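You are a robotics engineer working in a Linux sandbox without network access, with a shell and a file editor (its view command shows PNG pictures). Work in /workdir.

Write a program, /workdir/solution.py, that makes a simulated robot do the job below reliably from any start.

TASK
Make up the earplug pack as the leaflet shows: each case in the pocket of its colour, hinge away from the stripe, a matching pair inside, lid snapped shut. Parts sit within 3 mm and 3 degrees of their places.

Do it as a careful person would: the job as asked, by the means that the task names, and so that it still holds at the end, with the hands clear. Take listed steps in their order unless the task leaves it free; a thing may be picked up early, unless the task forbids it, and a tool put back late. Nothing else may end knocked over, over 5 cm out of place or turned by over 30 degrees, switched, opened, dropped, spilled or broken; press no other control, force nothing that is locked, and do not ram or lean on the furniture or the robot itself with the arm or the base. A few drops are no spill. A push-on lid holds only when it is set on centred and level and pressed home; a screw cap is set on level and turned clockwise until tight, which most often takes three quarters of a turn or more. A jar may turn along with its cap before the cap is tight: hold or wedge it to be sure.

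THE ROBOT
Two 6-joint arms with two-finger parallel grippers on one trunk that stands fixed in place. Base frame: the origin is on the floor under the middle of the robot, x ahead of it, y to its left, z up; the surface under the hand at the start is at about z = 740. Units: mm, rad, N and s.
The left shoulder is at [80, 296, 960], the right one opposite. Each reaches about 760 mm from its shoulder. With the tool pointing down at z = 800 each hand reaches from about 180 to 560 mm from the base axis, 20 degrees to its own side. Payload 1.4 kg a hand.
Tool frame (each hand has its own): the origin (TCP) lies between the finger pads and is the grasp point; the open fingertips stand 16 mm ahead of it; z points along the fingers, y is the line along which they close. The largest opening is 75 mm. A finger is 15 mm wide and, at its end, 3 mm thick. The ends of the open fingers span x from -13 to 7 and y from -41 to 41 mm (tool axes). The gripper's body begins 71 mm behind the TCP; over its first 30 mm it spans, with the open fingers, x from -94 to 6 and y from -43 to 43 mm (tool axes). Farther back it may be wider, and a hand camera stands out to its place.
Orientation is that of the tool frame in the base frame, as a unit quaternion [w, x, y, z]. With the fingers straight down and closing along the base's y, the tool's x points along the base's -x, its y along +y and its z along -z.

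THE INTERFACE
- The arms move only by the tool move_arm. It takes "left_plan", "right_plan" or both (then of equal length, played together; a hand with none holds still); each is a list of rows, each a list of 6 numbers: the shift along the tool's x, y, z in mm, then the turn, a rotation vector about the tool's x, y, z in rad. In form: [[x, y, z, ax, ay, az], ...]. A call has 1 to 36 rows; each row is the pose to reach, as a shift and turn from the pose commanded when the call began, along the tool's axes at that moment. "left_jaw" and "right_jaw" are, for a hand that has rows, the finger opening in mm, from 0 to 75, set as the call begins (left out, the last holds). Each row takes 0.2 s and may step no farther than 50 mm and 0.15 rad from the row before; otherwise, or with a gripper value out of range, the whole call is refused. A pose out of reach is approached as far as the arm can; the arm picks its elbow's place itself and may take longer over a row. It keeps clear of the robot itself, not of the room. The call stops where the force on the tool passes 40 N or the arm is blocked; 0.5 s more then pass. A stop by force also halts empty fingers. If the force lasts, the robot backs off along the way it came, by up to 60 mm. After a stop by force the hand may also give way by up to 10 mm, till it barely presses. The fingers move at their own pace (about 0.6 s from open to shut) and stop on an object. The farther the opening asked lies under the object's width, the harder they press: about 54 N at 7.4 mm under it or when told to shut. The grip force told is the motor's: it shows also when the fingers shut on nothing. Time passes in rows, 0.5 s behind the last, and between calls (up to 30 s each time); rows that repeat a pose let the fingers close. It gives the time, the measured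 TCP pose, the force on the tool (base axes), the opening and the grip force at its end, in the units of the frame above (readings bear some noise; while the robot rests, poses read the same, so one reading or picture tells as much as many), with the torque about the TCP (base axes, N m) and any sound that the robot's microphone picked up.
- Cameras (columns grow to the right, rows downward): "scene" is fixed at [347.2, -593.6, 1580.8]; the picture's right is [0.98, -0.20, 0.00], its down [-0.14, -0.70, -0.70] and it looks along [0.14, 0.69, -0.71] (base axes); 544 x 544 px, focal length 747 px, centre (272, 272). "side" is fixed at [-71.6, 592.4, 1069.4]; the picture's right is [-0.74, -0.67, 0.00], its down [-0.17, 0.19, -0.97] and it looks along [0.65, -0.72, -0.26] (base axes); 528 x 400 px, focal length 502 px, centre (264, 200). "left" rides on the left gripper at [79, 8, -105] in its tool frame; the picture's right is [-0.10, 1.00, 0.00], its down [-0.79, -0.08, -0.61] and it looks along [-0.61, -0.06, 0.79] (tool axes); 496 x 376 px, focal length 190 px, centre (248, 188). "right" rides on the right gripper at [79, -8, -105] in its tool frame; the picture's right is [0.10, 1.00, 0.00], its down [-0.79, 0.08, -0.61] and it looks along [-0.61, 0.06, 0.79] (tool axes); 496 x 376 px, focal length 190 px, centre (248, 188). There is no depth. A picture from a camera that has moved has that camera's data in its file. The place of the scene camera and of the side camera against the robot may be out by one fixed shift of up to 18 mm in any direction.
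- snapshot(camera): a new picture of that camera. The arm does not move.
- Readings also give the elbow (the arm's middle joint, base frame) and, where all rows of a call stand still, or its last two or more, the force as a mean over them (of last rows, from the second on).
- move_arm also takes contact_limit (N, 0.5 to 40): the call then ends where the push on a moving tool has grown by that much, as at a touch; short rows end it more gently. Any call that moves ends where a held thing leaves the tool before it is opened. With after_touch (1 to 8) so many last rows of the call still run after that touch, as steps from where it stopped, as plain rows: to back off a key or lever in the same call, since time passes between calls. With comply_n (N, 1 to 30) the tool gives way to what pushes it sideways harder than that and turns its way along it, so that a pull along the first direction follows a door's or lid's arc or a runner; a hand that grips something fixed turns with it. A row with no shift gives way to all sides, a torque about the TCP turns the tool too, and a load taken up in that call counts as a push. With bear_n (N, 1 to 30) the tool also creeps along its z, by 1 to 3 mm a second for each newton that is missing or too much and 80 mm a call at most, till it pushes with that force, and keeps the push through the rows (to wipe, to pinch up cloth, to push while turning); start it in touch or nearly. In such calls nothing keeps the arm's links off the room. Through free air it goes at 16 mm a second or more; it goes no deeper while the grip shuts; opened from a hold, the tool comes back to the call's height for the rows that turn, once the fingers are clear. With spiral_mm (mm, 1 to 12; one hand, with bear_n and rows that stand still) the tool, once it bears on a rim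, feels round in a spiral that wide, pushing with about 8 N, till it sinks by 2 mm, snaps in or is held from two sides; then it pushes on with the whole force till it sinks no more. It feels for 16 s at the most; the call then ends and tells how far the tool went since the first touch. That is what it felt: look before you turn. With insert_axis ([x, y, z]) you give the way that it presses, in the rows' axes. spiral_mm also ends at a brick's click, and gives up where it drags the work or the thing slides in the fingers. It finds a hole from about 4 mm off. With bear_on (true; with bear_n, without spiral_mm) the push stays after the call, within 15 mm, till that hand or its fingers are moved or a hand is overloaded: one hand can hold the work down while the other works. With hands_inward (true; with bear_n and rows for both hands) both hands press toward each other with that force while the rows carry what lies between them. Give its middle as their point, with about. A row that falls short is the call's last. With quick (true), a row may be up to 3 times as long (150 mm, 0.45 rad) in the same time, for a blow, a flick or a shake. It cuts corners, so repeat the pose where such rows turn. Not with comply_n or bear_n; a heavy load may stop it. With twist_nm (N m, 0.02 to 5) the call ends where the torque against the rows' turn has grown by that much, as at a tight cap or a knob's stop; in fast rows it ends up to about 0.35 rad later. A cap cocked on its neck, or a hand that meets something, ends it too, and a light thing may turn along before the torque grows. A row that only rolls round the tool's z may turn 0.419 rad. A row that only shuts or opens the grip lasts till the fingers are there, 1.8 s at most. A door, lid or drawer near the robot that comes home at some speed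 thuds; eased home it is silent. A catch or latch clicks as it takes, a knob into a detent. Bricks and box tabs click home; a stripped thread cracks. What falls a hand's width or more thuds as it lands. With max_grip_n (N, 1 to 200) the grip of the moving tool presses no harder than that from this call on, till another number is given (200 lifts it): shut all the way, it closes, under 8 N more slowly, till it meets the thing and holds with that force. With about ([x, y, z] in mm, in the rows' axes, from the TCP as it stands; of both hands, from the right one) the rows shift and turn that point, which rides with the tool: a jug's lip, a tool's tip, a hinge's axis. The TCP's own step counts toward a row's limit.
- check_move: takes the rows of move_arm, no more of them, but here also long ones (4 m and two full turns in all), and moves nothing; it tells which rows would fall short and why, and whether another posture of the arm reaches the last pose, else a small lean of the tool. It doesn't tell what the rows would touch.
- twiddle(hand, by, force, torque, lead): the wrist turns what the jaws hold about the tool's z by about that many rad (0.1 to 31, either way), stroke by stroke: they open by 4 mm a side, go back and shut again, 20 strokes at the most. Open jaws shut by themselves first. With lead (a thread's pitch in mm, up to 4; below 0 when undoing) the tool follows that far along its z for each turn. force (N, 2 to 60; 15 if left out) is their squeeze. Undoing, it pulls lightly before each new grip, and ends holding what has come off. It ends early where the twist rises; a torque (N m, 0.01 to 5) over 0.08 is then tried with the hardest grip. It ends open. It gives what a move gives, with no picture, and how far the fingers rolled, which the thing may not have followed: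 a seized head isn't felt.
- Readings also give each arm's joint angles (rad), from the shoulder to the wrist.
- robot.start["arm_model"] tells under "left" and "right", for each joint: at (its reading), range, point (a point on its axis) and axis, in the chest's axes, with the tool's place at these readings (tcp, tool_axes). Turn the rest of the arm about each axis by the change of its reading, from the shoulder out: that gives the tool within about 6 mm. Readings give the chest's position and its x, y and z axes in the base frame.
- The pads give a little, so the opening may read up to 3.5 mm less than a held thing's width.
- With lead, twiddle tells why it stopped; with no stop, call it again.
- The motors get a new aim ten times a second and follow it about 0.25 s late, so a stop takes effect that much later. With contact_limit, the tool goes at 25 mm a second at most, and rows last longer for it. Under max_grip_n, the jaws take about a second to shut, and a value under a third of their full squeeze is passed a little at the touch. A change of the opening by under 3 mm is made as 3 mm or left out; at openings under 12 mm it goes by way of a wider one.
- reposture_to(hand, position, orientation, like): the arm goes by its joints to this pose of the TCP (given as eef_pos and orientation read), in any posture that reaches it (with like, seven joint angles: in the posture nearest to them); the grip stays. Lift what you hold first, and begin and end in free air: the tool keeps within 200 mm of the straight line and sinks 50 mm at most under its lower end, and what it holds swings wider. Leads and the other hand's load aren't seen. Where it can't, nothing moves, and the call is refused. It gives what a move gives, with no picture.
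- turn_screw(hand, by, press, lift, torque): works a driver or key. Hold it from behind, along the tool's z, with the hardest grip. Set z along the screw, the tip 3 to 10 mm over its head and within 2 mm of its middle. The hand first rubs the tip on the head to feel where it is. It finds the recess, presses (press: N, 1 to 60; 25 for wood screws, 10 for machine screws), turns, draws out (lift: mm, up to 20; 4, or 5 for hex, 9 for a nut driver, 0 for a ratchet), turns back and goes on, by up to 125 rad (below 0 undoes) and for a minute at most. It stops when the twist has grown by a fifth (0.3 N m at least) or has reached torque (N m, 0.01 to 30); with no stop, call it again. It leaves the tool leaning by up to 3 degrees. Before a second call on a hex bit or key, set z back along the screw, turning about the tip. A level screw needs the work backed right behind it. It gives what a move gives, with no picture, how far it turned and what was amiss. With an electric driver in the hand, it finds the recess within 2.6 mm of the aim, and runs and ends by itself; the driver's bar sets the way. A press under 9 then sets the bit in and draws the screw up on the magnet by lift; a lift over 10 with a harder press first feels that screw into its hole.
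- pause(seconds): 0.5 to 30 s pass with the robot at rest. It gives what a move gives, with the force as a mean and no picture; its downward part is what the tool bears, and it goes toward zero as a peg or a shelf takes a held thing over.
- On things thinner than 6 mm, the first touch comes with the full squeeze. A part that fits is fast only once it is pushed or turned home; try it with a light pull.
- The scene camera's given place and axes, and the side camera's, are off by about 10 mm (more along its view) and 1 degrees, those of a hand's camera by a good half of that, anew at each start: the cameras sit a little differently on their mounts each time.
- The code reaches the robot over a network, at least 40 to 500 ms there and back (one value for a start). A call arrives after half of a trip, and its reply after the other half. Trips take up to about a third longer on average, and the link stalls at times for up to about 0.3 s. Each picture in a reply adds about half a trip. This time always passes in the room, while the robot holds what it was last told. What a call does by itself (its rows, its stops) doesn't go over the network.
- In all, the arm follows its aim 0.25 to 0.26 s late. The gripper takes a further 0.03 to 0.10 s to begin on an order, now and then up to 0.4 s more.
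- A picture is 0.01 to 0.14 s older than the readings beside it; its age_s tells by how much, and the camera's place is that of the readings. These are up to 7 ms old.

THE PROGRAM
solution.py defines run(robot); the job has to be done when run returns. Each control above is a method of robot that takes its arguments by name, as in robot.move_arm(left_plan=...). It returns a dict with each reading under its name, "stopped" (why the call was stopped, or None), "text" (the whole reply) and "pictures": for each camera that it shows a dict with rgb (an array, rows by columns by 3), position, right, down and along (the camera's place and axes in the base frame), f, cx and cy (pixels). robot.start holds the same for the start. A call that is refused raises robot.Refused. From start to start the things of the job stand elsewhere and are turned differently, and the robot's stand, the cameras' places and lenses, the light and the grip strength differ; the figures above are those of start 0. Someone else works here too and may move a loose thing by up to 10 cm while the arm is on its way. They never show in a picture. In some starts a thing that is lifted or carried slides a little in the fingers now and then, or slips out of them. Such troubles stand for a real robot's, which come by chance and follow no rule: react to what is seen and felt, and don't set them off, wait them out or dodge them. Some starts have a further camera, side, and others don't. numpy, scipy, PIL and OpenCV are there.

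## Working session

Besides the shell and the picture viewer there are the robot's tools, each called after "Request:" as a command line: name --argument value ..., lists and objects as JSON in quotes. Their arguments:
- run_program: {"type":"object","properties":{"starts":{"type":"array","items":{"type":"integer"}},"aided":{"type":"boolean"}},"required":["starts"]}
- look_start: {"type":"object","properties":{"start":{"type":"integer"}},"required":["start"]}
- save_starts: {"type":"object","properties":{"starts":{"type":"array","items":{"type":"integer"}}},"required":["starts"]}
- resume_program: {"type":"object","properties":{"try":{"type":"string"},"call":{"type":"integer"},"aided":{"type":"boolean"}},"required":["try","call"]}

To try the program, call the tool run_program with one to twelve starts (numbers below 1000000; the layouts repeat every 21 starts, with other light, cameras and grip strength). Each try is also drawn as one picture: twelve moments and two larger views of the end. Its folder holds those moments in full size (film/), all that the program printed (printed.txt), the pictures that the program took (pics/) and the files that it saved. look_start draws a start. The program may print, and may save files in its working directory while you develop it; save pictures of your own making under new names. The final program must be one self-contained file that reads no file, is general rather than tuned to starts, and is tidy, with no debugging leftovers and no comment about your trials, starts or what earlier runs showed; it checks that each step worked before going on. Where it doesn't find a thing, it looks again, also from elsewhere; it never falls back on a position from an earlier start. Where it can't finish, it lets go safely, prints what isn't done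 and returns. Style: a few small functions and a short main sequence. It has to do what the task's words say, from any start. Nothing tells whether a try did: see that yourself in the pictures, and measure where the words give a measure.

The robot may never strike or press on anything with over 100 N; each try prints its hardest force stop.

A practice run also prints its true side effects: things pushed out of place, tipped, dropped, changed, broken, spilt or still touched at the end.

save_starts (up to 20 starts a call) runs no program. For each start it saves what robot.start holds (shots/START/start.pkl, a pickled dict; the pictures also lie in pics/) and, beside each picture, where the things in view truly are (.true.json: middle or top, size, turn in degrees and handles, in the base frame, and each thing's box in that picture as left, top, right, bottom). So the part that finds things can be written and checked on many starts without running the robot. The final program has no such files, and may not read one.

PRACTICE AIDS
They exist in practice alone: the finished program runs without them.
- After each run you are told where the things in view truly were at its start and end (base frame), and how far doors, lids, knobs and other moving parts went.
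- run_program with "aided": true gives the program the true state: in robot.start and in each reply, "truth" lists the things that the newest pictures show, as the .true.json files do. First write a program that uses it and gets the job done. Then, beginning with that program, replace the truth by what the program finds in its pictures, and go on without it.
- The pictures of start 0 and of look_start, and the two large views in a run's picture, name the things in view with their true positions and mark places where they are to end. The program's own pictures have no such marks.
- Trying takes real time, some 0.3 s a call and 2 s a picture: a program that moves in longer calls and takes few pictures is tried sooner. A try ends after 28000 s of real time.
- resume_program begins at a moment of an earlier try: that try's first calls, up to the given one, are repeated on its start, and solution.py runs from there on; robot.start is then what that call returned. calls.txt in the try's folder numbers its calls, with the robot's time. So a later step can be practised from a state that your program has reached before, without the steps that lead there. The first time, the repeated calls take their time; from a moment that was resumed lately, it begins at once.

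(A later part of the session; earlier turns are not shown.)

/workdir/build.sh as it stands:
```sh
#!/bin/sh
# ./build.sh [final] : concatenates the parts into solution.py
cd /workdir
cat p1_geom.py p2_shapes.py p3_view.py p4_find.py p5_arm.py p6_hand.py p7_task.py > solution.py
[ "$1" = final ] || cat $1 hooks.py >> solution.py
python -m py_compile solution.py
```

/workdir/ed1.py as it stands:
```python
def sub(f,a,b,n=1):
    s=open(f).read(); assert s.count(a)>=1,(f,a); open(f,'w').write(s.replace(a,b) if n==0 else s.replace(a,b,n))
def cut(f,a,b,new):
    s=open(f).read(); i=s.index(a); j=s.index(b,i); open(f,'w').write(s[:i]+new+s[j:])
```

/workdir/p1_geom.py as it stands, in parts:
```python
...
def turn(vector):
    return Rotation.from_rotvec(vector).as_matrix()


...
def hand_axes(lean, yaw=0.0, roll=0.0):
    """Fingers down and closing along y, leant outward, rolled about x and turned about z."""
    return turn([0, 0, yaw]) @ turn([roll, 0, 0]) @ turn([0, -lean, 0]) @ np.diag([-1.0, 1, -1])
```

```bash
cd /workdir && grep -n "^PUT.*pair\|^LET_GO.*pair\|TROUBLE" runs/058_start1147/log.txt; awk '/^PUT .* green pair/{c++} c==1' runs/058_start1147/log.txt | grep -v "^       " | head -75 | cut -c1-150
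```

```text
87:TROUBLE in pick the yellow case isn't where it was
348:PUT left red pair
361:LET_GO left red pair (34.8,82.5,11.4|r0.0 p-0.0 y-1.2)
441:PUT left yellow pair
482:LET_GO left yellow pair (35.0,27.9,11.4|r0.0 p-0.0 y-1.1)
577:PUT right green pair
644:TROUBLE in put the green pair doesn't go down into its place
652:LET_GO right green pair (-66.0,0.0,5.5|r0.0 p-0.0 y-0.0)
671:PUT right green pair
738:LET_GO right green pair (34.4,-26.9,11.4|r0.0 p-0.0 y-1.1)
840:PUT right blue pair
858:LET_GO right blue pair (35.0,-83.0,11.4|r0.0 p-0.0 y-1.1)
PUT right green pair
 364 r 8r (-68.9,1.1,45.4|r1.0 p26.9 y0.7) dq[ -1 -68 -46 114   0  -1] miss[ 0 -2  6 -1  0  1] w21.6 F[1 1 0] 
 365 r 6r (-46.7,-30.2,42.3|r0.1 p26.6 y-0.3) dq[-70  -2   8  -9  -9 -61] miss[ 7 -2 -7  8  4  0] w21.6 F[ 0 -1 -1] 
 366 look (-44.8,-32.0,42.0|r0.1 p26.7 y-0.7) jump[ 1.9 -1.8 -0.3] sh 0.89 chi 2.2 tray[-0.6  0.7] c0.4
 367 r 8r (33.8,-27.4,42.0|r0.5 p27.4 y-1.3) dq[ -84  292 -551  222  -25  -74] miss[  2   2 -15   8  -1  -1] w21.6 F[6 5 0] 
 368 look (31.1,-26.0,39.6|r0.3 p27.0 y-1.1) jump[-2.7  1.4 -2.4] sh 0.97 chi 2.9 tray[-0.4  0.6] c1.5
 369 r 6r (31.0,-26.4,24.7|r0.4 p27.1 y-1.0) dq[ -2  21  16 -44   1  -1] miss[ -2   9 -21   6   1  -1] w21.6 F[-7 -4 -1] 
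 370 look (32.7,-25.2,26.8|r0.6 p27.5 y-1.0) jump[1.8 1.2 2.2] sh 0.92 chi 1.8 tray[-0.2  0.5] c1.2
 371 r 6r (34.0,-25.0,26.7|r0.6 p27.8 y-1.1) dq[ 0  0  0 -5  8  0] miss[ 0  0 -2  2  5  0] w21.6 F[-1 -2  0] 
 372 look (33.6,-25.4,26.0|r0.5 p27.7 y-1.1) jump[-0.4 -0.5 -0.7] sh 0.94 chi 1.0 tray[-0.2  0.4] c0.7
 373 r 8r (29.3,-28.6,10.8|r-0.4 p26.4 y-1.1) dq[ 0 18  0  0  0  0] miss[  0 -10   0   0   0   0] w21.6 F[ 3  2 -1] 
 374 look (29.3,-28.5,11.0|r-0.4 p26.4 y-1.1) jump[-0.   0.1  0.2] sh 0.88 chi 0.7 tray[-0.2  0.3] c0.3
 375 look (29.3,-28.5,11.0|r-0.4 p26.4 y-1.1) jump[ 0. -0.  0.] sh 0.88 chi 0.5 tray[-0.2  0.3] c0.3
 376 r 7r (33.7,-25.8,23.5|r0.1 p27.1 y-1.0) dq[ -3 -20 -17  13  -3  -2] miss[ -2 -13  16 -11  -2   0] w21.6 F[1 2 0] 
 377 look (33.5,-25.4,23.1|r0.2 p27.1 y-1.0) jump[-0.3  0.3 -0.3] sh 0.92 chi 0.9 tray[-0.1  0.2] c0.4
 378 r 6r (33.3,-25.7,23.0|r-0.3 p27.3 y-1.0) dq[ 0 -5  0  0  5 -4] miss[-3 -5 -1  0 -5 -4] w21.6 F[3 3 1] 
 379 look (33.8,-27.4,22.7|r-0.4 p27.3 y-1.2) jump[ 0.5 -1.7 -0.3] sh 0.94 chi 1.4 tray[-0.1  0.2] c0.7
 380 r 6r (34.1,-25.6,26.3|r0.1 p27.4 y-1.1) dq[ 0 -7  0  0 -5  0] miss[0 0 0 0 2 0] w21.6 F[5 2 0] 
 381 look (34.2,-25.6,26.5|r0.1 p27.4 y-1.1) jump[ 0.1 -0.1  0.1] sh 0.95 chi 1.0 tray[-0.1  0.3] c0.3
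 382 r 8r (34.2,-25.7,21.9|r-0.2 p27.0 y-1.1) dq[ 0 18  0  0  0  0] miss[  0  -1  21 -11   0   0] w21.6 F[-6 -4  0] 
 383 look (34.3,-25.5,22.1|r-0.2 p27.0 y-1.0) jump[0.1 0.2 0.2] sh 0.96 chi 0.6 tray[-0.1  0.5] c0.7
 384 r 6r (32.5,-28.2,12.1|r-0.8 p26.2 y-1.2) dq[ 0 10  0  0  0  0] miss[  2 -11   5  -2   0   0] w21.6 F[7 5 1] 
 385 look (31.7,-27.3,11.7|r-0.8 p26.2 y-1.0) jump[-0.8  0.9 -0.4] sh 0.89 chi 0.9 tray[-0.1  0.5] c0.7
 386 look (31.7,-27.4,11.7|r-0.8 p26.2 y-1.0) jump[ 0. -0. -0.] sh 0.89 chi 0.7 tray[-0.1  0.5] c0.7
 387 r 6r (35.1,-23.4,30.3|r1.0 p27.8 y-0.9) dq[ -3 -45  37 -23  -6   0] miss[-2  9 -3  4  3  0] w21.6 F[0 0 0] 
 388 look (35.4,-23.3,30.9|r1.0 p27.8 y-0.9) jump[0.3 0.1 0.6] sh 0.95 chi 0.6 tray[-0.   0.4] c0.5
 389 r 6r (34.3,-25.7,24.5|r0.1 p27.6 y-0.9) dq[ 0  8  0  0  8 -4] miss[-1 -4  0  0 -1 -1] w21.6 F[3 2 0] 
 390 look (33.9,-26.0,23.7|r0.1 p27.5 y-0.9) jump[-0.3 -0.4 -0.8] sh 0.92 chi 0.5 tray[-0.1  0.4] c0.3
 391 r 7r (29.9,-28.6,14.3|r-0.4 p26.6 y-0.9) dq[ 0 13  0  0  0  0] miss[  0   4 -16   7   2   0] w21.6 F[-3 -2  0] 
 392 look (30.5,-28.4,15.1|r-0.4 p26.7 y-0.9) jump[0.7 0.1 0.8] sh 0.90 chi 0.6 tray[-0.1  0.4] c0.5
 393 look (30.6,-28.4,15.1|r-0.4 p26.7 y-0.9) jump[ 0. -0.  0.] sh 0.90 chi 0.5 tray[-0.1  0.4] c0.6
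 394 r 6r (34.7,-24.9,30.8|r0.7 p28.0 y-1.0) dq[ -2 -13 -16  11  -4   3] miss[ -2  15 -14   9  -3   0] w21.6 F[-2 -2  0] 
 395 look (34.3,-25.0,30.7|r0.7 p27.9 y-1.0) jump[-0.4 -0.  -0.2] sh 0.95 chi 0.4 tray[-0.1  0.4] c0.5
 396 r 6r (33.5,-26.2,26.9|r0.4 p27.7 y-1.0) dq[ 0  9  0 -4  3  0] miss[ 0  4 -4 -1  0  0] w21.6 F[-4 -3  1] 
 397 look (34.1,-26.2,27.3|r0.4 p27.8 y-1.1) jump[0.5 0.1 0.4] sh 0.94 chi 0.7 tray[-0.2  0.4] c0.2
 398 r 8r (30.9,-28.5,15.9|r-0.3 p26.9 y-1.1) dq[ 0 20  0  0  0  0] miss[ 0 -1  0  0  0  0] w21.6 F[-1 -2 -1] 
 399 look (30.5,-28.6,15.2|r-0.4 p26.8 y-1.1) jump[-0.4 -0.  -0.7] sh 0.89 chi 0.5 tray[-0.2  0.4] c0.4
 400 look (30.6,-28.6,15.2|r-0.4 p26.8 y-1.1) jump[0. 0. 0.] sh 0.90 chi 0.4 tray[-0.2  0.4] c0.5
 401 r 6r (32.8,-25.4,23.5|r0.4 p26.9 y-1.0) dq[ -2 -11 -18  12  -6   1] miss[-1 -9 10 -9  3 -1] w21.6 F[ 8  6 -1] 
 403 pause 
 404 look (31.5,-25.9,21.2|r0.3 p26.8 y-1.0) jump[-1.3 -0.5 -2.3] sh 0.92 chi 0.8 tray[-0.2  0.4] c0.8
 405 r 6r (33.3,-26.1,25.9|r0.3 p27.3 y-1.2) dq[ 0 -9  0  0  8  4] miss[ 0  0 -1  0  1  2] w21.6 F[-4 -4 -1] 
 406 look (33.6,-25.8,26.8|r0.4 p27.4 y-1.2) jump[0.4 0.3 0.9] sh 0.94 chi 0.6 tray[-0.1  0.5] c0.2
 407 r 8r (29.7,-28.8,11.9|r-0.5 p26.2 y-1.2) dq[ 0 19  0  0  0  0] miss[ 0 -9  1  0  0  0] w21.6 F[ 2  1 -1] 
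 408 look (29.3,-28.8,11.3|r-0.6 p26.1 y-1.2) jump[-0.3 -0.  -0.7] sh 0.87 chi 0.5 tray[-0.1  0.5] c0.6
 409 look (29.3,-28.8,11.3|r-0.6 p26.1 y-1.2) jump[-0. -0.  0.] sh 0.89 chi 0.4 tray[-0.1  0.4] c0.6
 410 r 6r (33.4,-24.9,27.6|r0.4 p27.4 y-1.0) dq[ -2 -27   1  -3  -3  -4] miss[-3  3  1 -3 -2 -2] w21.6 F[6 5 0] 
 411 look (32.8,-26.2,26.5|r0.3 p27.3 y-1.1) jump[-0.6 -1.3 -1. ] sh 0.92 chi 1.7 tray[-0.2  0.4] c1.6
 412 r 6r (34.0,-26.1,25.7|r0.3 p27.6 y-1.2) dq[ 0  0  0 -7  2  0] miss[ 0  0 -5  3 -1  0] w21.6 F[-2 -1 -1] 
 413 look (35.2,-25.2,27.2|r0.5 p27.9 y-1.2) jump[1.2 0.8 1.6] sh 0.94 chi 0.9 tray[-0.2  0.5] c0.6
 414 r 8r (32.3,-28.1,16.8|r-0.2 p26.9 y-1.2) dq[ 0 20  0  0  0  0] miss[ 1  2 -2  0  0  0] w21.6 F[-5 -4  0] 
 415 look (32.4,-27.2,17.8|r-0.1 p27.0 y-1.2) jump[0.1 0.9 0.9] sh 0.94 chi 1.5 tray[-0.3  0.5] c0.6
 416 r 5r (29.9,-26.9,12.6|r-0.4 p26.6 y-1.0) dq[0 3 0 0 0 0] miss[-3 -5 -3  2  0  0] w21.6 F[ 2  2 -1] 
 417 look (30.1,-28.5,11.0|r-0.5 p26.5 y-1.2) jump[ 0.2 -1.6 -1.6] sh 0.90 chi 1.3 tray[-0.3  0.5] c0.4
 418 look (30.1,-28.5,11.1|r-0.5 p26.5 y-1.2) jump[-0.  0.  0.] sh 0.90 chi 0.9 tray[-0.4  0.6] c0.4
 419 r 6r (33.5,-26.2,26.4|r0.5 p27.4 y-1.2) dq[ -2 -24  -9   9  -6  -2] miss[ 0  4 -7  2 -1 -2] w21.6 F[0 1 0] 
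 420 look (33.0,-25.6,26.6|r0.4 p27.4 y-1.0) jump[-0.5  0.5  0.2] sh 0.94 chi 0.5 tray[-0.4  0.6] c0.2
 421 r 6r (33.3,-25.2,26.8|r0.3 p27.6 y-1.0) dq[ 0  0  0 -5  4  0] miss[-2  0  0 -3 -1  0] w21.6 F[1 0 0] 
 422 look (33.6,-25.8,26.7|r0.3 p27.6 y-1.1) jump[ 0.3 -0.7 -0.1] sh 0.94 chi 0.7 tray[-0.3  0.6] c0.3
 423 r 8r (30.2,-29.4,13.1|r-0.5 p26.4 y-1.1) dq[ 0 19  0  0  0  0] miss[ 2 -6  0  0  2  2] w21.6 F[ 3  1 -1] 
 424 look (29.7,-28.7,12.8|r-0.5 p26.4 y-1.1) jump[-0.5  0.7 -0.4] sh 0.89 chi 0.7 tray[-0.3  0.7] c0.4
 425 look (29.7,-28.7,12.8|r-0.5 p26.4 y-1.1) jump[ 0. -0.  0.] sh 0.89 chi 0.5 tray[-0.2  0.7] c0.4
 426 r 6r (33.5,-26.2,25.1|r0.2 p27.2 y-1.2) dq[ -2 -19 -11   5  -4   0] miss[-1 -3  3 -6 -3 -2] w21.6 F[5 4 1] 
 427 look (33.9,-25.3,25.3|r0.3 p27.3 y-1.1) jump[0.4 0.9 0.2] sh 0.93 chi 1.3 tray[-0.2  0.6] c0.7
 428 r 7r (29.7,-28.1,12.5|r-0.4 p26.2 y-1.0) dq[ 0 16  0  0  0  0] miss[  0  -2 -11   7   2   2] w21.6 F[-5 -3 -1] 
 429 look (30.0,-28.2,13.3|r-0.4 p26.3 y-1.0) jump[ 0.3 -0.1  0.7] sh 0.90 chi 1.0 tray[-0.2  0.6] c0.4
TROUBLE in put the green pair doesn't go down into its place
SET_DOWN right green pair (-66.0,0.0,5.5|r0.0 p-0.0 y-0.0)
 430 r 8r (28.4,-28.8,42.4|r-0.6 p26.0 y-1.0) dq[ -1 -34 -62  95   0  -1] miss[-1 -2 -6  1  0 -1] w21.6 F[6 4 0] 
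 431 r 10r (-69.2,2.6,45.6|r0.3 p27.0 y0.2) dq[ 167 -290  529 -216   51  146] miss[-4  1  0  4  1 -2] w21.6 F[1 0 0] 
 432 look (-69.4,1.5,45.9|r0.2 p26.9 y0.1) jump[-0.2 -1.1  0.2] sh 0.87 chi 1.4 tray[-0.2  0.5] c0.6
 433 r 9r (-69.7,0.4,9.8|r0.0 p26.7 y0.1) dq[ -1  61  40 -97   1   0] miss[-1  0 -2  1  1  0] w21.6 F[-2 -2  0] 
 434 r 6r (-71.1,-1.1,5.1|r-0.4 p26.3 y0.1) dq[0 9 0 0 0 0] miss[ 0 -1  0  0  0  0] w21.6 F[2 2 0] 
LET_GO right green pair (-66.0,0.0,5.5|r0.0 p-0.0 y-0.0)
 435 r 3r (-71.1,-1.1,5.1|r-0.4 p26.3 y0.1) dq[0 0 0 0 0 0] miss[0 0 0 0 0 0] w24.6 F[-1 -1 -1] 
```

```bash
cd /workdir && mkdir -p old/v12 && cp p[1-7]_*.py old/v12/ && ./build.sh final && wc solution.py && (python3 -m pyflakes solution.py || true) && python3 - <<'EOF'
import ast,re,collections
src=open('solution.py').read();t=ast.parse(src)
names=collections.Counter(re.findall(r'[A-Za-z_]\w*',src))
defs=set()
for n in ast.walk(t):
    if isinstance(n,(ast.FunctionDef,ast.ClassDef)): defs.add(n.name)
    if isinstance(n,ast.Name) and isinstance(n.ctx,ast.Store): defs.add(n.id)
    if isinstance(n,ast.Attribute) and isinstance(n.ctx,ast.Store): defs.add(n.attr)
    if isinstance(n,ast.alias): defs.add((n.asname or n.name).split('.')[0])
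print('unused',[d for d in defs if names[d]<2])
print('longest',sorted(((n.end_lineno-n.lineno+1,n.name) for n in ast.walk(t) if isinstance(n,ast.FunctionDef)),reverse=True)[:8])
print('max width',max(map(len,src.splitlines())))
print(re.findall(r'.*(?:open\(|pickle|truth|debug|TODO|trial|\brun \d|start \d).*',src))
EOF
cat p1_geom.py; sed -n 1,55p p2_shapes.py
```

```text
 1397  8230 66426 solution.py
unused ['run', '__str__']
longest [(33, 'fit'), (30, 'pick'), (29, 'find_edges'), (25, '__init__'), (22, 'look'), (20, 'shut_lid'), (20, 'plan'), (20, 'land')]
max width 138
[]
"""Makes up the earplug pack: cases into their pockets, a pair of plugs into each, lids shut."""
from contextlib import suppress
from copy import copy
from dataclasses import dataclass, replace
from itertools import product

import cv2
import numpy as np
from scipy.spatial.transform import Rotation

cv2.setNumThreads(1)

# ---------------------------------------------------------------- poses (4 x 4 matrices, mm)


def turn(vector):
    return Rotation.from_rotvec(vector).as_matrix()


def turn_vector(matrix):
    return Rotation.from_matrix(matrix[:3, :3]).as_rotvec()


def pose(position=(0, 0, 0), axes=np.eye(3)):
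    result = np.eye(4)
    result[:3, :3], result[:3, 3] = axes, position
    return result


def step_pose(step):
    """The pose that a shift and a rotation vector lead to."""
    return pose(step[:3], turn(step[3:6]))


def flat_pose(x, y, z, yaw=0.0):
    return pose((x, y, z), turn([0, 0, yaw]))


def inverse(frame):
    return pose(-frame[:3, :3].T @ frame[:3, 3], frame[:3, :3].T)


def apply(frame, points):
    return np.asarray(points, float) @ frame[:3, :3].T + frame[:3, 3]


def shifted(frame, shift):
    return pose(frame[:3, 3] + shift, frame[:3, :3])


def at_height(frame, z):
    return shifted(frame, [0, 0, z - frame[2, 3]])


def yaw_of(frame):
    """The heading of a frame, judged by its y axis."""
    return np.arctan2(-frame[0, 1], frame[1, 1])


def hand_axes(lean, yaw=0.0, roll=0.0):
    """Fingers down and closing along y, leant outward, rolled about x and turned about z."""
    return turn([0, 0, yaw]) @ turn([roll, 0, 0]) @ turn([0, -lean, 0]) @ np.diag([-1.0, 1, -1])



# ---------------------------------------------------------------- shapes
# The board's frame has its origin in the middle of the board's top, with x towards the leaflet.
# A case has its origin under its middle and its hinge at +x; a plug has its tip at +x.

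COLOURS = ("red", "yellow", "green", "blue")
BOARD_HEIGHT, TABLE = 751.0, -11.0
BOARD_HALF = np.array([109.3, 278.9])
TRAY_X, TRAY_HALF, TRAY_TOP = 30.0, np.array([33.25, 114.2]), 7.8
POCKET_X, POCKET_YS, POCKET_FLOOR = 35.0, (82.5, 27.5, -27.5, -82.5), 3.5
STRIPE_X = 5.9
LEAFLET_FOOT, LEAFLET_SLOPE = 135.0, 0.65
STANDS = np.array([(-72.0, side * (60.0 + 48 * k)) for side in (1, -1) for k in range(4)])
STAND_TOP, PLUG_ON_STAND, PLUG_RADIUS = 10.9, 14.5, 5.55
CASE_HALF, CASE_HEIGHT, CASE_FLOOR = 17.5, 10.3, 2.4
HINGE = np.array([17.9, 0, CASE_HEIGHT])
LID_OPEN = np.radians(146.8)
ON_LID = np.radians([22, 36])  # an open case can rock over, till its lid lies on the tray or on the board


def oblong(half_x, half_y, z, pieces=(1, 1)):
    """The corners of a level rectangle, clockwise from above, with its sides cut into pieces."""
    ends = np.array([(-half_x, -half_y, z), (-half_x, half_y, z), (half_x, half_y, z), (half_x, -half_y, z)])
    return np.vstack([np.linspace(ends[k - 1], ends[k], pieces[(k + 1) % 2], endpoint=False) for k in range(4)])


def rounded_square(half, radius, z):
    angles = np.radians([90 * quarter + 30 * k for quarter in range(4) for k in range(4)])
    centres = (half - radius) * np.repeat([(1, 1), (-1, 1), (-1, -1), (1, -1)], 4, axis=0)
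    return np.column_stack([centres + radius * np.column_stack([np.cos(angles), np.sin(angles)]), np.full(16, z)])


def fixture_shape():
    """The board, tray, stripes and plug stands: corners, edges, what lies inside those, stands."""
    loops = [(oblong(*BOARD_HALF, 0, (14, 6)) - [0.4, 0, 0], "wood"),
             (oblong(*TRAY_HALF, TRAY_TOP, (6, 2)) + [TRAY_X, 0, 0], "white")]
    loops += [(oblong(4.97, 16.95, TRAY_TOP + 0.1) + [STRIPE_X, y, 0], "paint") for y in POCKET_YS]
    corners, edges, inside = [], [], []
    for loop, material in loops:
        numbers = len(corners) + np.arange(len(loop))
        edges += zip(numbers, np.roll(numbers, -1))
        inside += [material] * len(loop)
        corners += list(loop)
    stands = len(corners) + np.arange(8 * len(STANDS)).reshape(-1, 8)
    for x, y in STANDS:
        corners += list(np.vstack([oblong(6.8, 9.3, z) for z in (0, STAND_TOP)]) + [x - 2.6, y, 0])
    return np.array(corners), np.array(edges), np.array(inside), stands


FIXTURE, FIXTURE_EDGES, FIXTURE_INSIDE, STAND_PARTS = fixture_shape()
TRAY_PART = np.unique(FIXTURE_EDGES[FIXTURE_INSIDE != "wood"])

# The coloured core of a case (its rims are nearly clear), then the lines where its light floors end.
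CASE_BODY = np.vstack([rounded_square(16.9, 6.4, 1.5), rounded_square(15.6, 4.6, 11.3),
python3.13: No module named pyflakes
```

```bash
cd /workdir && cat p3_view.py; sed -n 1,96p p4_find.py
```

```text
# ---------------------------------------------------------------- pictures and outline fitting

TINTS = {"red": (3.0, 1.5), "yellow": (-1.5, -3.0), "green": (-3.5, -2.0), "blue": (-1.5, 2.5)}


def ramp(value, low, high):
    return np.clip((value - low) / (high - low), 0, 1)


class View:
    """A picture, its camera's pose, and how much each pixel looks like each material."""

    def __init__(self, picture, gains=1.0):
        self.rgb = (picture["rgb"] * gains).astype(np.float32)
        self.focal = picture["f"]
        self.centre = np.array([picture["cx"], picture["cy"]]) - 0.5
        axes = np.column_stack([picture[name] for name in ("right", "down", "along")])
        self.camera = pose(picture["position"], Rotation.from_matrix(axes).as_matrix())
        self.hidden = np.zeros(self.rgb.shape[:2], np.uint8)
        soft = cv2.GaussianBlur(self.rgb, (0, 0), 0.7) + 3
        warm, cold = np.log(soft[..., 0] / soft[..., 1]), np.log(soft[..., 2] / soft[..., 1])
        light = soft.max(axis=2)
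        lit = ramp(light, 10, 18)
        self.looks = {
            "red": ramp(warm, 0.6, 0.9) * ramp(cold, -1.3, -1.0) * lit,
            "yellow": ramp(cold, -0.8, -1.15) * ramp(warm, -0.1, 0.1) * ramp(warm, 0.85, 0.65) * lit,
            "green": ramp(warm, -0.1, -0.45) * ramp(warm + cold, -0.62, -0.9) * ramp(cold, 0.0, -0.2) * lit,
            "blue": ramp(cold, -0.05, 0.25) * ramp(warm, 0.1, -0.1) * lit,
            "wood": ramp(warm - cold, 0.37, 0.55) * ramp(warm, 0.0, 0.12) * ramp(warm, 0.7, 0.55)
            * ramp(cold, -1.1, -0.85) * ramp(light, 20, 45),
            "white": ramp(np.hypot(warm - 0.09, cold + 0.12), 0.31, 0.17) * ramp(light, 35, 80),
            "dark": ramp(light, 85, 50),
            "light": 2.5 * np.log(light),
        }
        self.looks["paint"] = np.max([self.looks[colour] for colour in COLOURS], axis=0)
        for colour, (by_warm, by_cold) in TINTS.items():
            self.looks[colour + " tint"] = by_warm * warm + by_cold * cold

    def project(self, points):
        """Pixels of points given in the camera's frame."""
        return self.centre + self.focal * points[..., :2] / np.maximum(points[..., 2:], 5.0)

    def pixels(self, points):
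        return self.project(apply(inverse(self.camera), points))

    def on_plane(self, pixels, height):
        """Where the rays of these pixels meet a level plane."""
        rays = np.insert((np.asarray(pixels) - self.centre) / self.focal, 2, 1.0, axis=-1)
        rays = rays @ self.camera[:3, :3].T
        return self.camera[:3, 3] + rays * (height - self.camera[2, 3]) / np.minimum(rays[..., 2:], -1e-3)

    def shows(self, pixels):
        return sample(1 - self.hidden, pixels, cv2.INTER_NEAREST) > 0

    def cover(self, mask, points, margin):
        """Marks the outline of a convex body (camera frame) in a mask."""
        hull = np.round(cv2.convexHull(self.project(points).astype(np.float32))).astype(np.int32)
        cv2.fillConvexPoly(mask, hull, 1)
        if margin:
            cv2.polylines(mask, [hull], True, 1, 2 * margin)


def sample(image, pixels, how=cv2.INTER_LINEAR):
    spots = np.asarray(pixels, np.float32)
    values = cv2.remap(image, spots.reshape(len(spots), -1, 2), None, how)
    return values.reshape(spots.shape[:-1] + image.shape[2:])


def edge_points(view, corners, edges, spacing=3.0):
    """Spreads points over edges (pairs of corner numbers, the inside on their right in the picture).

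    Gives each point's edge and its share of the way along it."""
    first, last = corners[edges[:, 0]], corners[edges[:, 1]]
    counts = np.ceil(np.linalg.norm(view.project(last) - view.project(first), axis=1) / spacing)
    counts = np.clip(counts, 1, 40).astype(int)
    which = np.repeat(np.arange(len(edges)), counts)
    rank = np.arange(len(which)) - np.repeat(np.cumsum(counts) - counts, counts)
    ahead = np.minimum(first[which, 2], last[which, 2]) > 15
    return which[ahead], ((rank + 0.5) / counts[which])[ahead]


def find_edges(view, pixels, normals, inside, reach):
    """Seeks, along each normal, the edge at which the given material ends: its offset and trust."""
    steps = np.arange(-2 * reach - 6, 2 * reach + 7) / 2
    spots = pixels[:, None] + steps[:, None] * normals[:, None]
    along = 0.8 * normals[:, None, ::-1] * [1, -1]
    colour = sum(sample(view.rgb, spots + k * along) for k in (-1, 0, 1)) / 3
    look = np.zeros(spots.shape[:2])
    for name in set(inside):
        look[inside == name] = sample(view.looks[name], spots[inside == name])
    count = len(steps) - 12

    def at(values, *shifts):
        return sum(values[:, 6 + k:6 + k + count] for k in shifts) / len(shifts)

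    within, beyond = at(colour, -3, -4), at(colour, 3, 4)
    change = at(colour, 1, 2) - at(colour, -1, -2)
    strength = np.linalg.norm(change / (within + beyond + 24), axis=2)
    pale = np.isin(inside, ("wood", "white"))[:, None]
    darker = ramp(within.sum(axis=2) / (beyond.sum(axis=2) + 1), 1.3, 1.9) * pale
    ends = at(look, -3, -4, -5) - at(look, 3, 4, 5) * (1 - darker)
    seen = view.shows(spots)
    score = ends * np.sqrt(ramp(strength, 0.03, np.where(pale, 0.25, 0.5))) * (at(seen * 1.0, -4, 0, 4) == 1)
    best = np.argmax(score * (1 - 0.4 * (steps[6:-6] / reach) ** 2), axis=1)
    rows = np.arange(len(pixels))[:, None]
    near = colour[rows, best[:, None] + np.arange(2, 11)]
    span = near[:, -2:].mean(axis=1) - near[:, :2].mean(axis=1)
    slope = np.maximum(np.einsum("nkc,nc->nk", np.diff(near, axis=1), span), 0) ** 2 + 1e-9
    fine = slope @ (np.arange(8) - 3.5) / slope.sum(axis=1) / 2
    return steps[6:-6][best] + fine, ramp(score[rows[:, 0], best], 0.12, 0.5)


class Outline:
    """Points on the edges that a model shows in a view."""

    def __init__(self, view, corners, edges, inside, keep=None):
        which, share = edge_points(view, corners, edges)
        self.view, self.edges, self.share, self.inside = view, edges[which], share[:, None], inside[which]
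        self.pixels = self.place(corners)
        ends = view.project(corners[self.edges])
        way = ends[:, 1] - ends[:, 0]
        self.normals = way[:, ::-1] * [1, -1] / (np.linalg.norm(way, axis=1, keepdims=True) + 1e-9)
        if len(which):
            good = view.shows(self.pixels) & (keep(self.pixels, which) if keep else True)
            for name in ("edges", "share", "inside", "pixels", "normals"):
                setattr(self, name, getattr(self, name)[good])

    def place(self, corners):
        return self.view.project(corners[self.edges[:, 0]] * (1 - self.share) + corners[self.edges[:, 1]] * self.share)

    def best_shift(self, reach):
        """The shift in the picture that best brings the outline onto its materials' borders."""
        steps = np.arange(-reach, reach + 1, 2.0)
        shifts = np.stack(np.meshgrid(steps, steps), axis=-1).reshape(-1, 2)
        score = np.zeros(len(shifts))
        for name in set(self.inside) - {"light"}:
            chosen = np.flatnonzero(self.inside == name)[::2]
            spots, out = self.pixels[chosen] + shifts[:, None], 2.5 * self.normals[chosen]
            look = self.view.looks[name.split()[0]]
            gain = (sample(look, spots - out) - sample(look, spots + out)) * self.view.shows(spots + out)
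            score += gain.sum(axis=1) * (2 if name == "paint" else 1)
        return shifts[np.argmax(score * (1 - 0.1 * (shifts ** 2).sum(axis=1) / reach ** 2))]


def fit(models, spread, reaches, search=0):
    """Fits numbers to the outlines seen. A model is (view, corners(numbers), outline(corners)).

    The numbers start at zero and are held there by their spread. Gives them, the share of the
    outline that was found, and their remaining covariance."""
    spread = np.asarray(spread, float)
    numbers, share, information = np.zeros(len(spread)), 0.0, np.diag(spread ** -2.0)
    for reach in ([None] if search else []) + list(reaches):
        slopes, gaps, trusts, worths = [], [], [], []
        for view, corners, outline_of in models:
            outline = outline_of(corners(numbers))
            if len(outline.pixels) < 4:
                continue
            if reach is None:
                gap, trust = outline.normals @ outline.best_shift(search), np.ones(len(outline.pixels))
            else:
                gap, trust = find_edges(view, outline.pixels, outline.normals, outline.inside, reach)
            moved = [outline.place(corners(numbers + nudge)) - outline.pixels for nudge in np.diag(spread * 0.01)]
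            slopes.append(np.einsum("knc,nc->nk", moved, outline.normals) / (spread * 0.01))
            gaps.append(gap), trusts.append(trust)
            worths.append(np.where(outline.inside == "light", 6.0 if (reach or 9) < 5 else 0.0, 1.0))
        if not gaps:
            return numbers, 0.0, np.diag(spread ** 2)
        slope, gap, trust = np.vstack(slopes), np.concatenate(gaps), np.concatenate(trusts)
        change, scale = np.zeros(len(spread)), max(0.4, (reach or 20) / 4)
        for widen in (4, 2, 1, 1):
            miss = gap - slope @ change
            weight = trust * np.concatenate(worths) / (1 + (miss / (widen * scale)) ** 2) ** 2 / (2 * scale) ** 2
            information = slope.T * weight @ slope + np.diag(spread ** -2.0)
            change = np.linalg.solve(information, slope.T * weight @ gap - numbers / spread ** 2)
        numbers = numbers + change
        share = float(np.mean((trust > 0.3) & (np.abs(gap - slope @ change) < 1.0)))
    return numbers, share, np.linalg.inv(information)


def hull_edges(view, corners, numbers):
    hull = numbers[cv2.convexHull(view.project(corners[numbers]).astype(np.float32), returnPoints=False)[:, 0]]
    return np.column_stack([hull, np.roll(hull, -1)])


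def body_outline(view, corners, parts, material, lines=()):
    """The outline of a body made of convex parts (lists of corner numbers), and its light borders."""
    hulls = [hull_edges(view, corners, part) for part in parts]
    owner = np.concatenate([np.full(len(hull), k) for k, hull in enumerate(hulls)] + [np.full(len(lines), -1)])

    def outermost(pixels, which):
        good = np.ones(len(pixels), bool)
        for k, part in enumerate(parts if len(parts) > 1 else []):
            mask = np.zeros_like(view.hidden)
            view.cover(mask, corners[part], 2)
            good &= np.isin(owner[which], (k, -1)) | (sample(mask, pixels, cv2.INTER_NEAREST) == 0)
        return good

    return Outline(view, corners, np.vstack(hulls + list(lines)), np.where(owner < 0, "light", material), outermost)


# ---------------------------------------------------------------- finding things in a picture

GOOD_MATCH, CLEAR_MATCH, LEAST_COLOUR = 0.57, 0.7, 0.2
WOOD_HUE = np.array([1.31, 1.0, 0.63])


def hide_hand(view, mount, opening):
    to_camera = inverse(mount)
    for part in both_fingers(FINGER[2:-1], opening) + both_fingers(FINGER_ROOT, opening) + (PALM,):
        view.cover(view.hidden, apply(to_camera, part), 1)


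def with_things_hidden(view, things):
    result = copy(view)
    result.hidden = np.max([view.hidden] + [silhouette(view, thing, 1) for thing in things], axis=0)
    return result


def fit_mount(mount, shots):
    """Corrects the camera's pose on the hand by the fingers, seen in (view, opening) shots."""
    steps = np.column_stack([np.arange(len(FINGER) - 1), np.arange(1, len(FINGER))])
    edges = np.vstack([steps, steps + len(FINGER)])

    def model(view, opening):
        fingers = np.vstack(both_fingers(FINGER, opening))
        return (view, lambda numbers: apply(inverse(mount @ step_pose(numbers)), fingers),
                lambda corners: Outline(view, corners, edges, np.full(len(edges), "dark")))

    numbers, share, _ = fit([model(*shot) for shot in shots], [5, 5, 8, 0.008, 0.008, 0.008], [8, 6, 4, 3, 2], 20)
    return mount @ step_pose(numbers), share


def board_pattern(x, y):
    """How much wood, and how much paint, speaks for the board at these points of its frame."""
    def within(centre_x, centre_y, half):
        return (np.abs(x - centre_x) < half[0]) & (np.abs(y - centre_y) < half[1])

    wood = 2.0 * within(0, 0, BOARD_HALF) - within(0, 0, BOARD_HALF + 30) - 4.0 * within(TRAY_X, 0, TRAY_HALF)
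    paint = sum(6.0 * within(STRIPE_X, pocket_y, (9, 20)) for pocket_y in POCKET_YS)
    return wood, paint


def rough_board_pose(view):
    """Where the board lies in the frame that the view's camera is given in."""
    cell = 5.0
    xs, ys = np.arange(0, 1000, cell), np.arange(-750, 750, cell)
    points = np.stack(np.meshgrid(xs, ys, [BOARD_HEIGHT], indexing="ij"), axis=-1)[:, :, 0]
    pixels = view.pixels(points)
    seen = view.shows(pixels) & (apply(inverse(view.camera), points)[..., 2] > 50)
    maps = [(2 * sample(view.looks["wood"], pixels) - 1) * seen, sample(view.looks["paint"], pixels) * seen]
    x, y = np.meshgrid(np.arange(-54, 55) * cell, np.arange(-70, 71) * cell, indexing="ij")
    found = []
    for yaw in np.radians(np.arange(-30, 31, 3)):
        pattern = board_pattern(x * np.cos(yaw) + y * np.sin(yaw), y * np.cos(yaw) - x * np.sin(yaw))
        score = sum(cv2.matchTemplate(layer, weights.astype(np.float32), cv2.TM_CCORR) for layer, weights in zip(maps, pattern))
        row, column = np.unravel_index(np.argmax(score), score.shape)
        found.append((score.max(), xs[row + 54], ys[column + 70], yaw))
    _, x, y, yaw = max(found)
    return flat_pose(x, y, BOARD_HEIGHT, yaw)


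def white_balance(view):
    """The gains that give the board's wood its usual hue in a view that is placed on the board."""
    pixels = view.pixels([(x, y, 0) for x in (-100, -45, -30, -15, 95) for y in range(-260, 261, 8)])
    wood = np.median(sample(view.rgb, pixels)[view.shows(pixels)], axis=0)
    return np.clip(WOOD_HUE * wood[1] / wood, 0.8, 1.25)


def tray_step(numbers):
    return flat_pose(numbers[0], numbers[1], 0, numbers[2])


def fit_camera(view, tray, root, doubt):
    """Fits six numbers for the camera (root makes a step of them) and three for the tray's shift."""
    def corners_for(numbers):
        corners = FIXTURE.copy()
        corners[TRAY_PART] = apply(tray @ tray_step(numbers[6:]), corners[TRAY_PART])
        return apply(inverse(view.camera @ step_pose(root @ numbers[:6])), corners)

    def outline_of(corners):
        stands = [hull_edges(view, corners, part)[:, ::-1] for part in STAND_PARTS if corners[part, 2].min() > 20]
        edges = np.vstack([FIXTURE_EDGES] + stands)
        return Outline(view, corners, edges, np.append(FIXTURE_INSIDE, ["wood"] * (len(edges) - len(FIXTURE_EDGES))))

    reaches = [reach for reach in (14, 10, 8, 6) if reach < 2 * doubt] + [5, 3, 2]
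    return fit([(view, corners_for, outline_of)], [1] * 6 + [0.3, 0.3, 0.002], reaches, 30 if doubt > 6 else 0)


def silhouette(view, thing, margin):
    mask, corners = np.zeros_like(view.hidden), apply(inverse(view.camera) @ thing.pose, thing.corners())
    for part in thing.parts() if corners[:, 2].min() > 20 else []:
        view.cover(mask, corners[part], margin)
    return mask
```

```bash
cd /workdir && grep -n "hand_axes(" p[1-7]_*.py | cut -c1-170 && python3 - <<'EOF'
from ed1 import sub
sub('p1_geom.py','''def hand_axes(lean, yaw=0.0, roll=0.0):
    """Fingers down and closing along y, leant outward, rolled about x and turned about z."""
    return turn([0, 0, yaw]) @ turn([roll, 0, 0]) @ turn([0, -lean, 0]) @ np.diag([-1.0, 1, -1])

''','''def hand_axes(lean):
    """Fingers down and closing along y, leant outward by an angle."""
    return turn([0, -lean, 0]) @ np.diag([-1.0, 1, -1])
''')
EOF
./build.sh final && python3 - <<'EOF'
import ast,re
src=open('/workdir/solution.py').read();t=ast.parse(src)
print('blank runs',[(src[:m.start()].count('\n')+1,len(m.group())) for m in re.finditer(r'\n{4,}',src)])
print('sections',[(m.group(1).count('\n'),m.group(2)) for m in re.finditer(r'(\n+)# -+ (.*)',src)])
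print([ (len(c.args),len(c.keywords)) for c in ast.walk(t) if isinstance(c,ast.Call) and getattr(c.func,'id','')=='hand_axes'])
for f in ast.walk(t):
    if isinstance(f,ast.FunctionDef):
        used={n.id for n in ast.walk(f) if isinstance(n,ast.Name) and isinstance(n.ctx,ast.Load)}
        un=[a.arg for a in f.args.args if a.arg not in used and a.arg!='self']+[n.id for n in ast.walk(f) if isinstance(n,ast.Name) and isinstance(n.ctx,ast.Store) and n.id not in used and n.id!='_']
        if un: print(f.name,un)
EOF
```

```text
p1_geom.py:60:def hand_axes(lean, yaw=0.0, roll=0.0):
p6_hand.py:47:        yield replace(GRIPS[name], pose=flat_pose(*middle, heading + flip) @ pose((-3, 0, 0), hand_axes(lean)))
p6_hand.py:127:    return replace(grip, pose=square @ pose(offset[:3, 3] * [1, 0, 1], hand_axes(np.arctan2(offset[0, 2], -offset[2, 2]))))
p6_hand.py:216:    return [case.pose @ pose(HINGE + (tip.real, 0, tip.imag), hand_axes(lean)) for tip in np.append(tips, carry_on)]
p7_task.py:15:        arm.go(inverse(arm.board) @ pose((340, 330 * arm.sign, 930), hand_axes(np.radians(10))), pace=25)
p7_task.py:20:    arm.go(inverse(arm.board) @ pose((470, y * arm.sign, 890), hand_axes(np.radians(12))), **options)
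p7_task.py:47:        target = pose(place, hand_axes(np.radians(lean)))
p7_task.py:56:    travel(take_turn(arms, arm), pose((-35, 140 * arm.sign, 0), hand_axes(np.radians(16))), 110)
blank runs []
sections [(2, 'poses (4 x 4 matrices, mm)'), (3, 'shapes'), (2, 'pictures and outline fitting'), (3, 'finding things in a picture'), (3, 'the arms'), (3, 'picking, placing and shutting'), (3, 'the job')]
[(1, 0), (1, 0), (1, 0), (1, 0), (1, 0), (1, 0), (1, 0)]
```

```bash
cd /workdir && sed -i '1i\\' p3_view.py && ./build.sh final && cp p[1-7]_*.py solution.py old/v12/ && md5sum solution.py
```

```text
fa9fec8ade7ea6832c54ed858e7c44a8  solution.py
```

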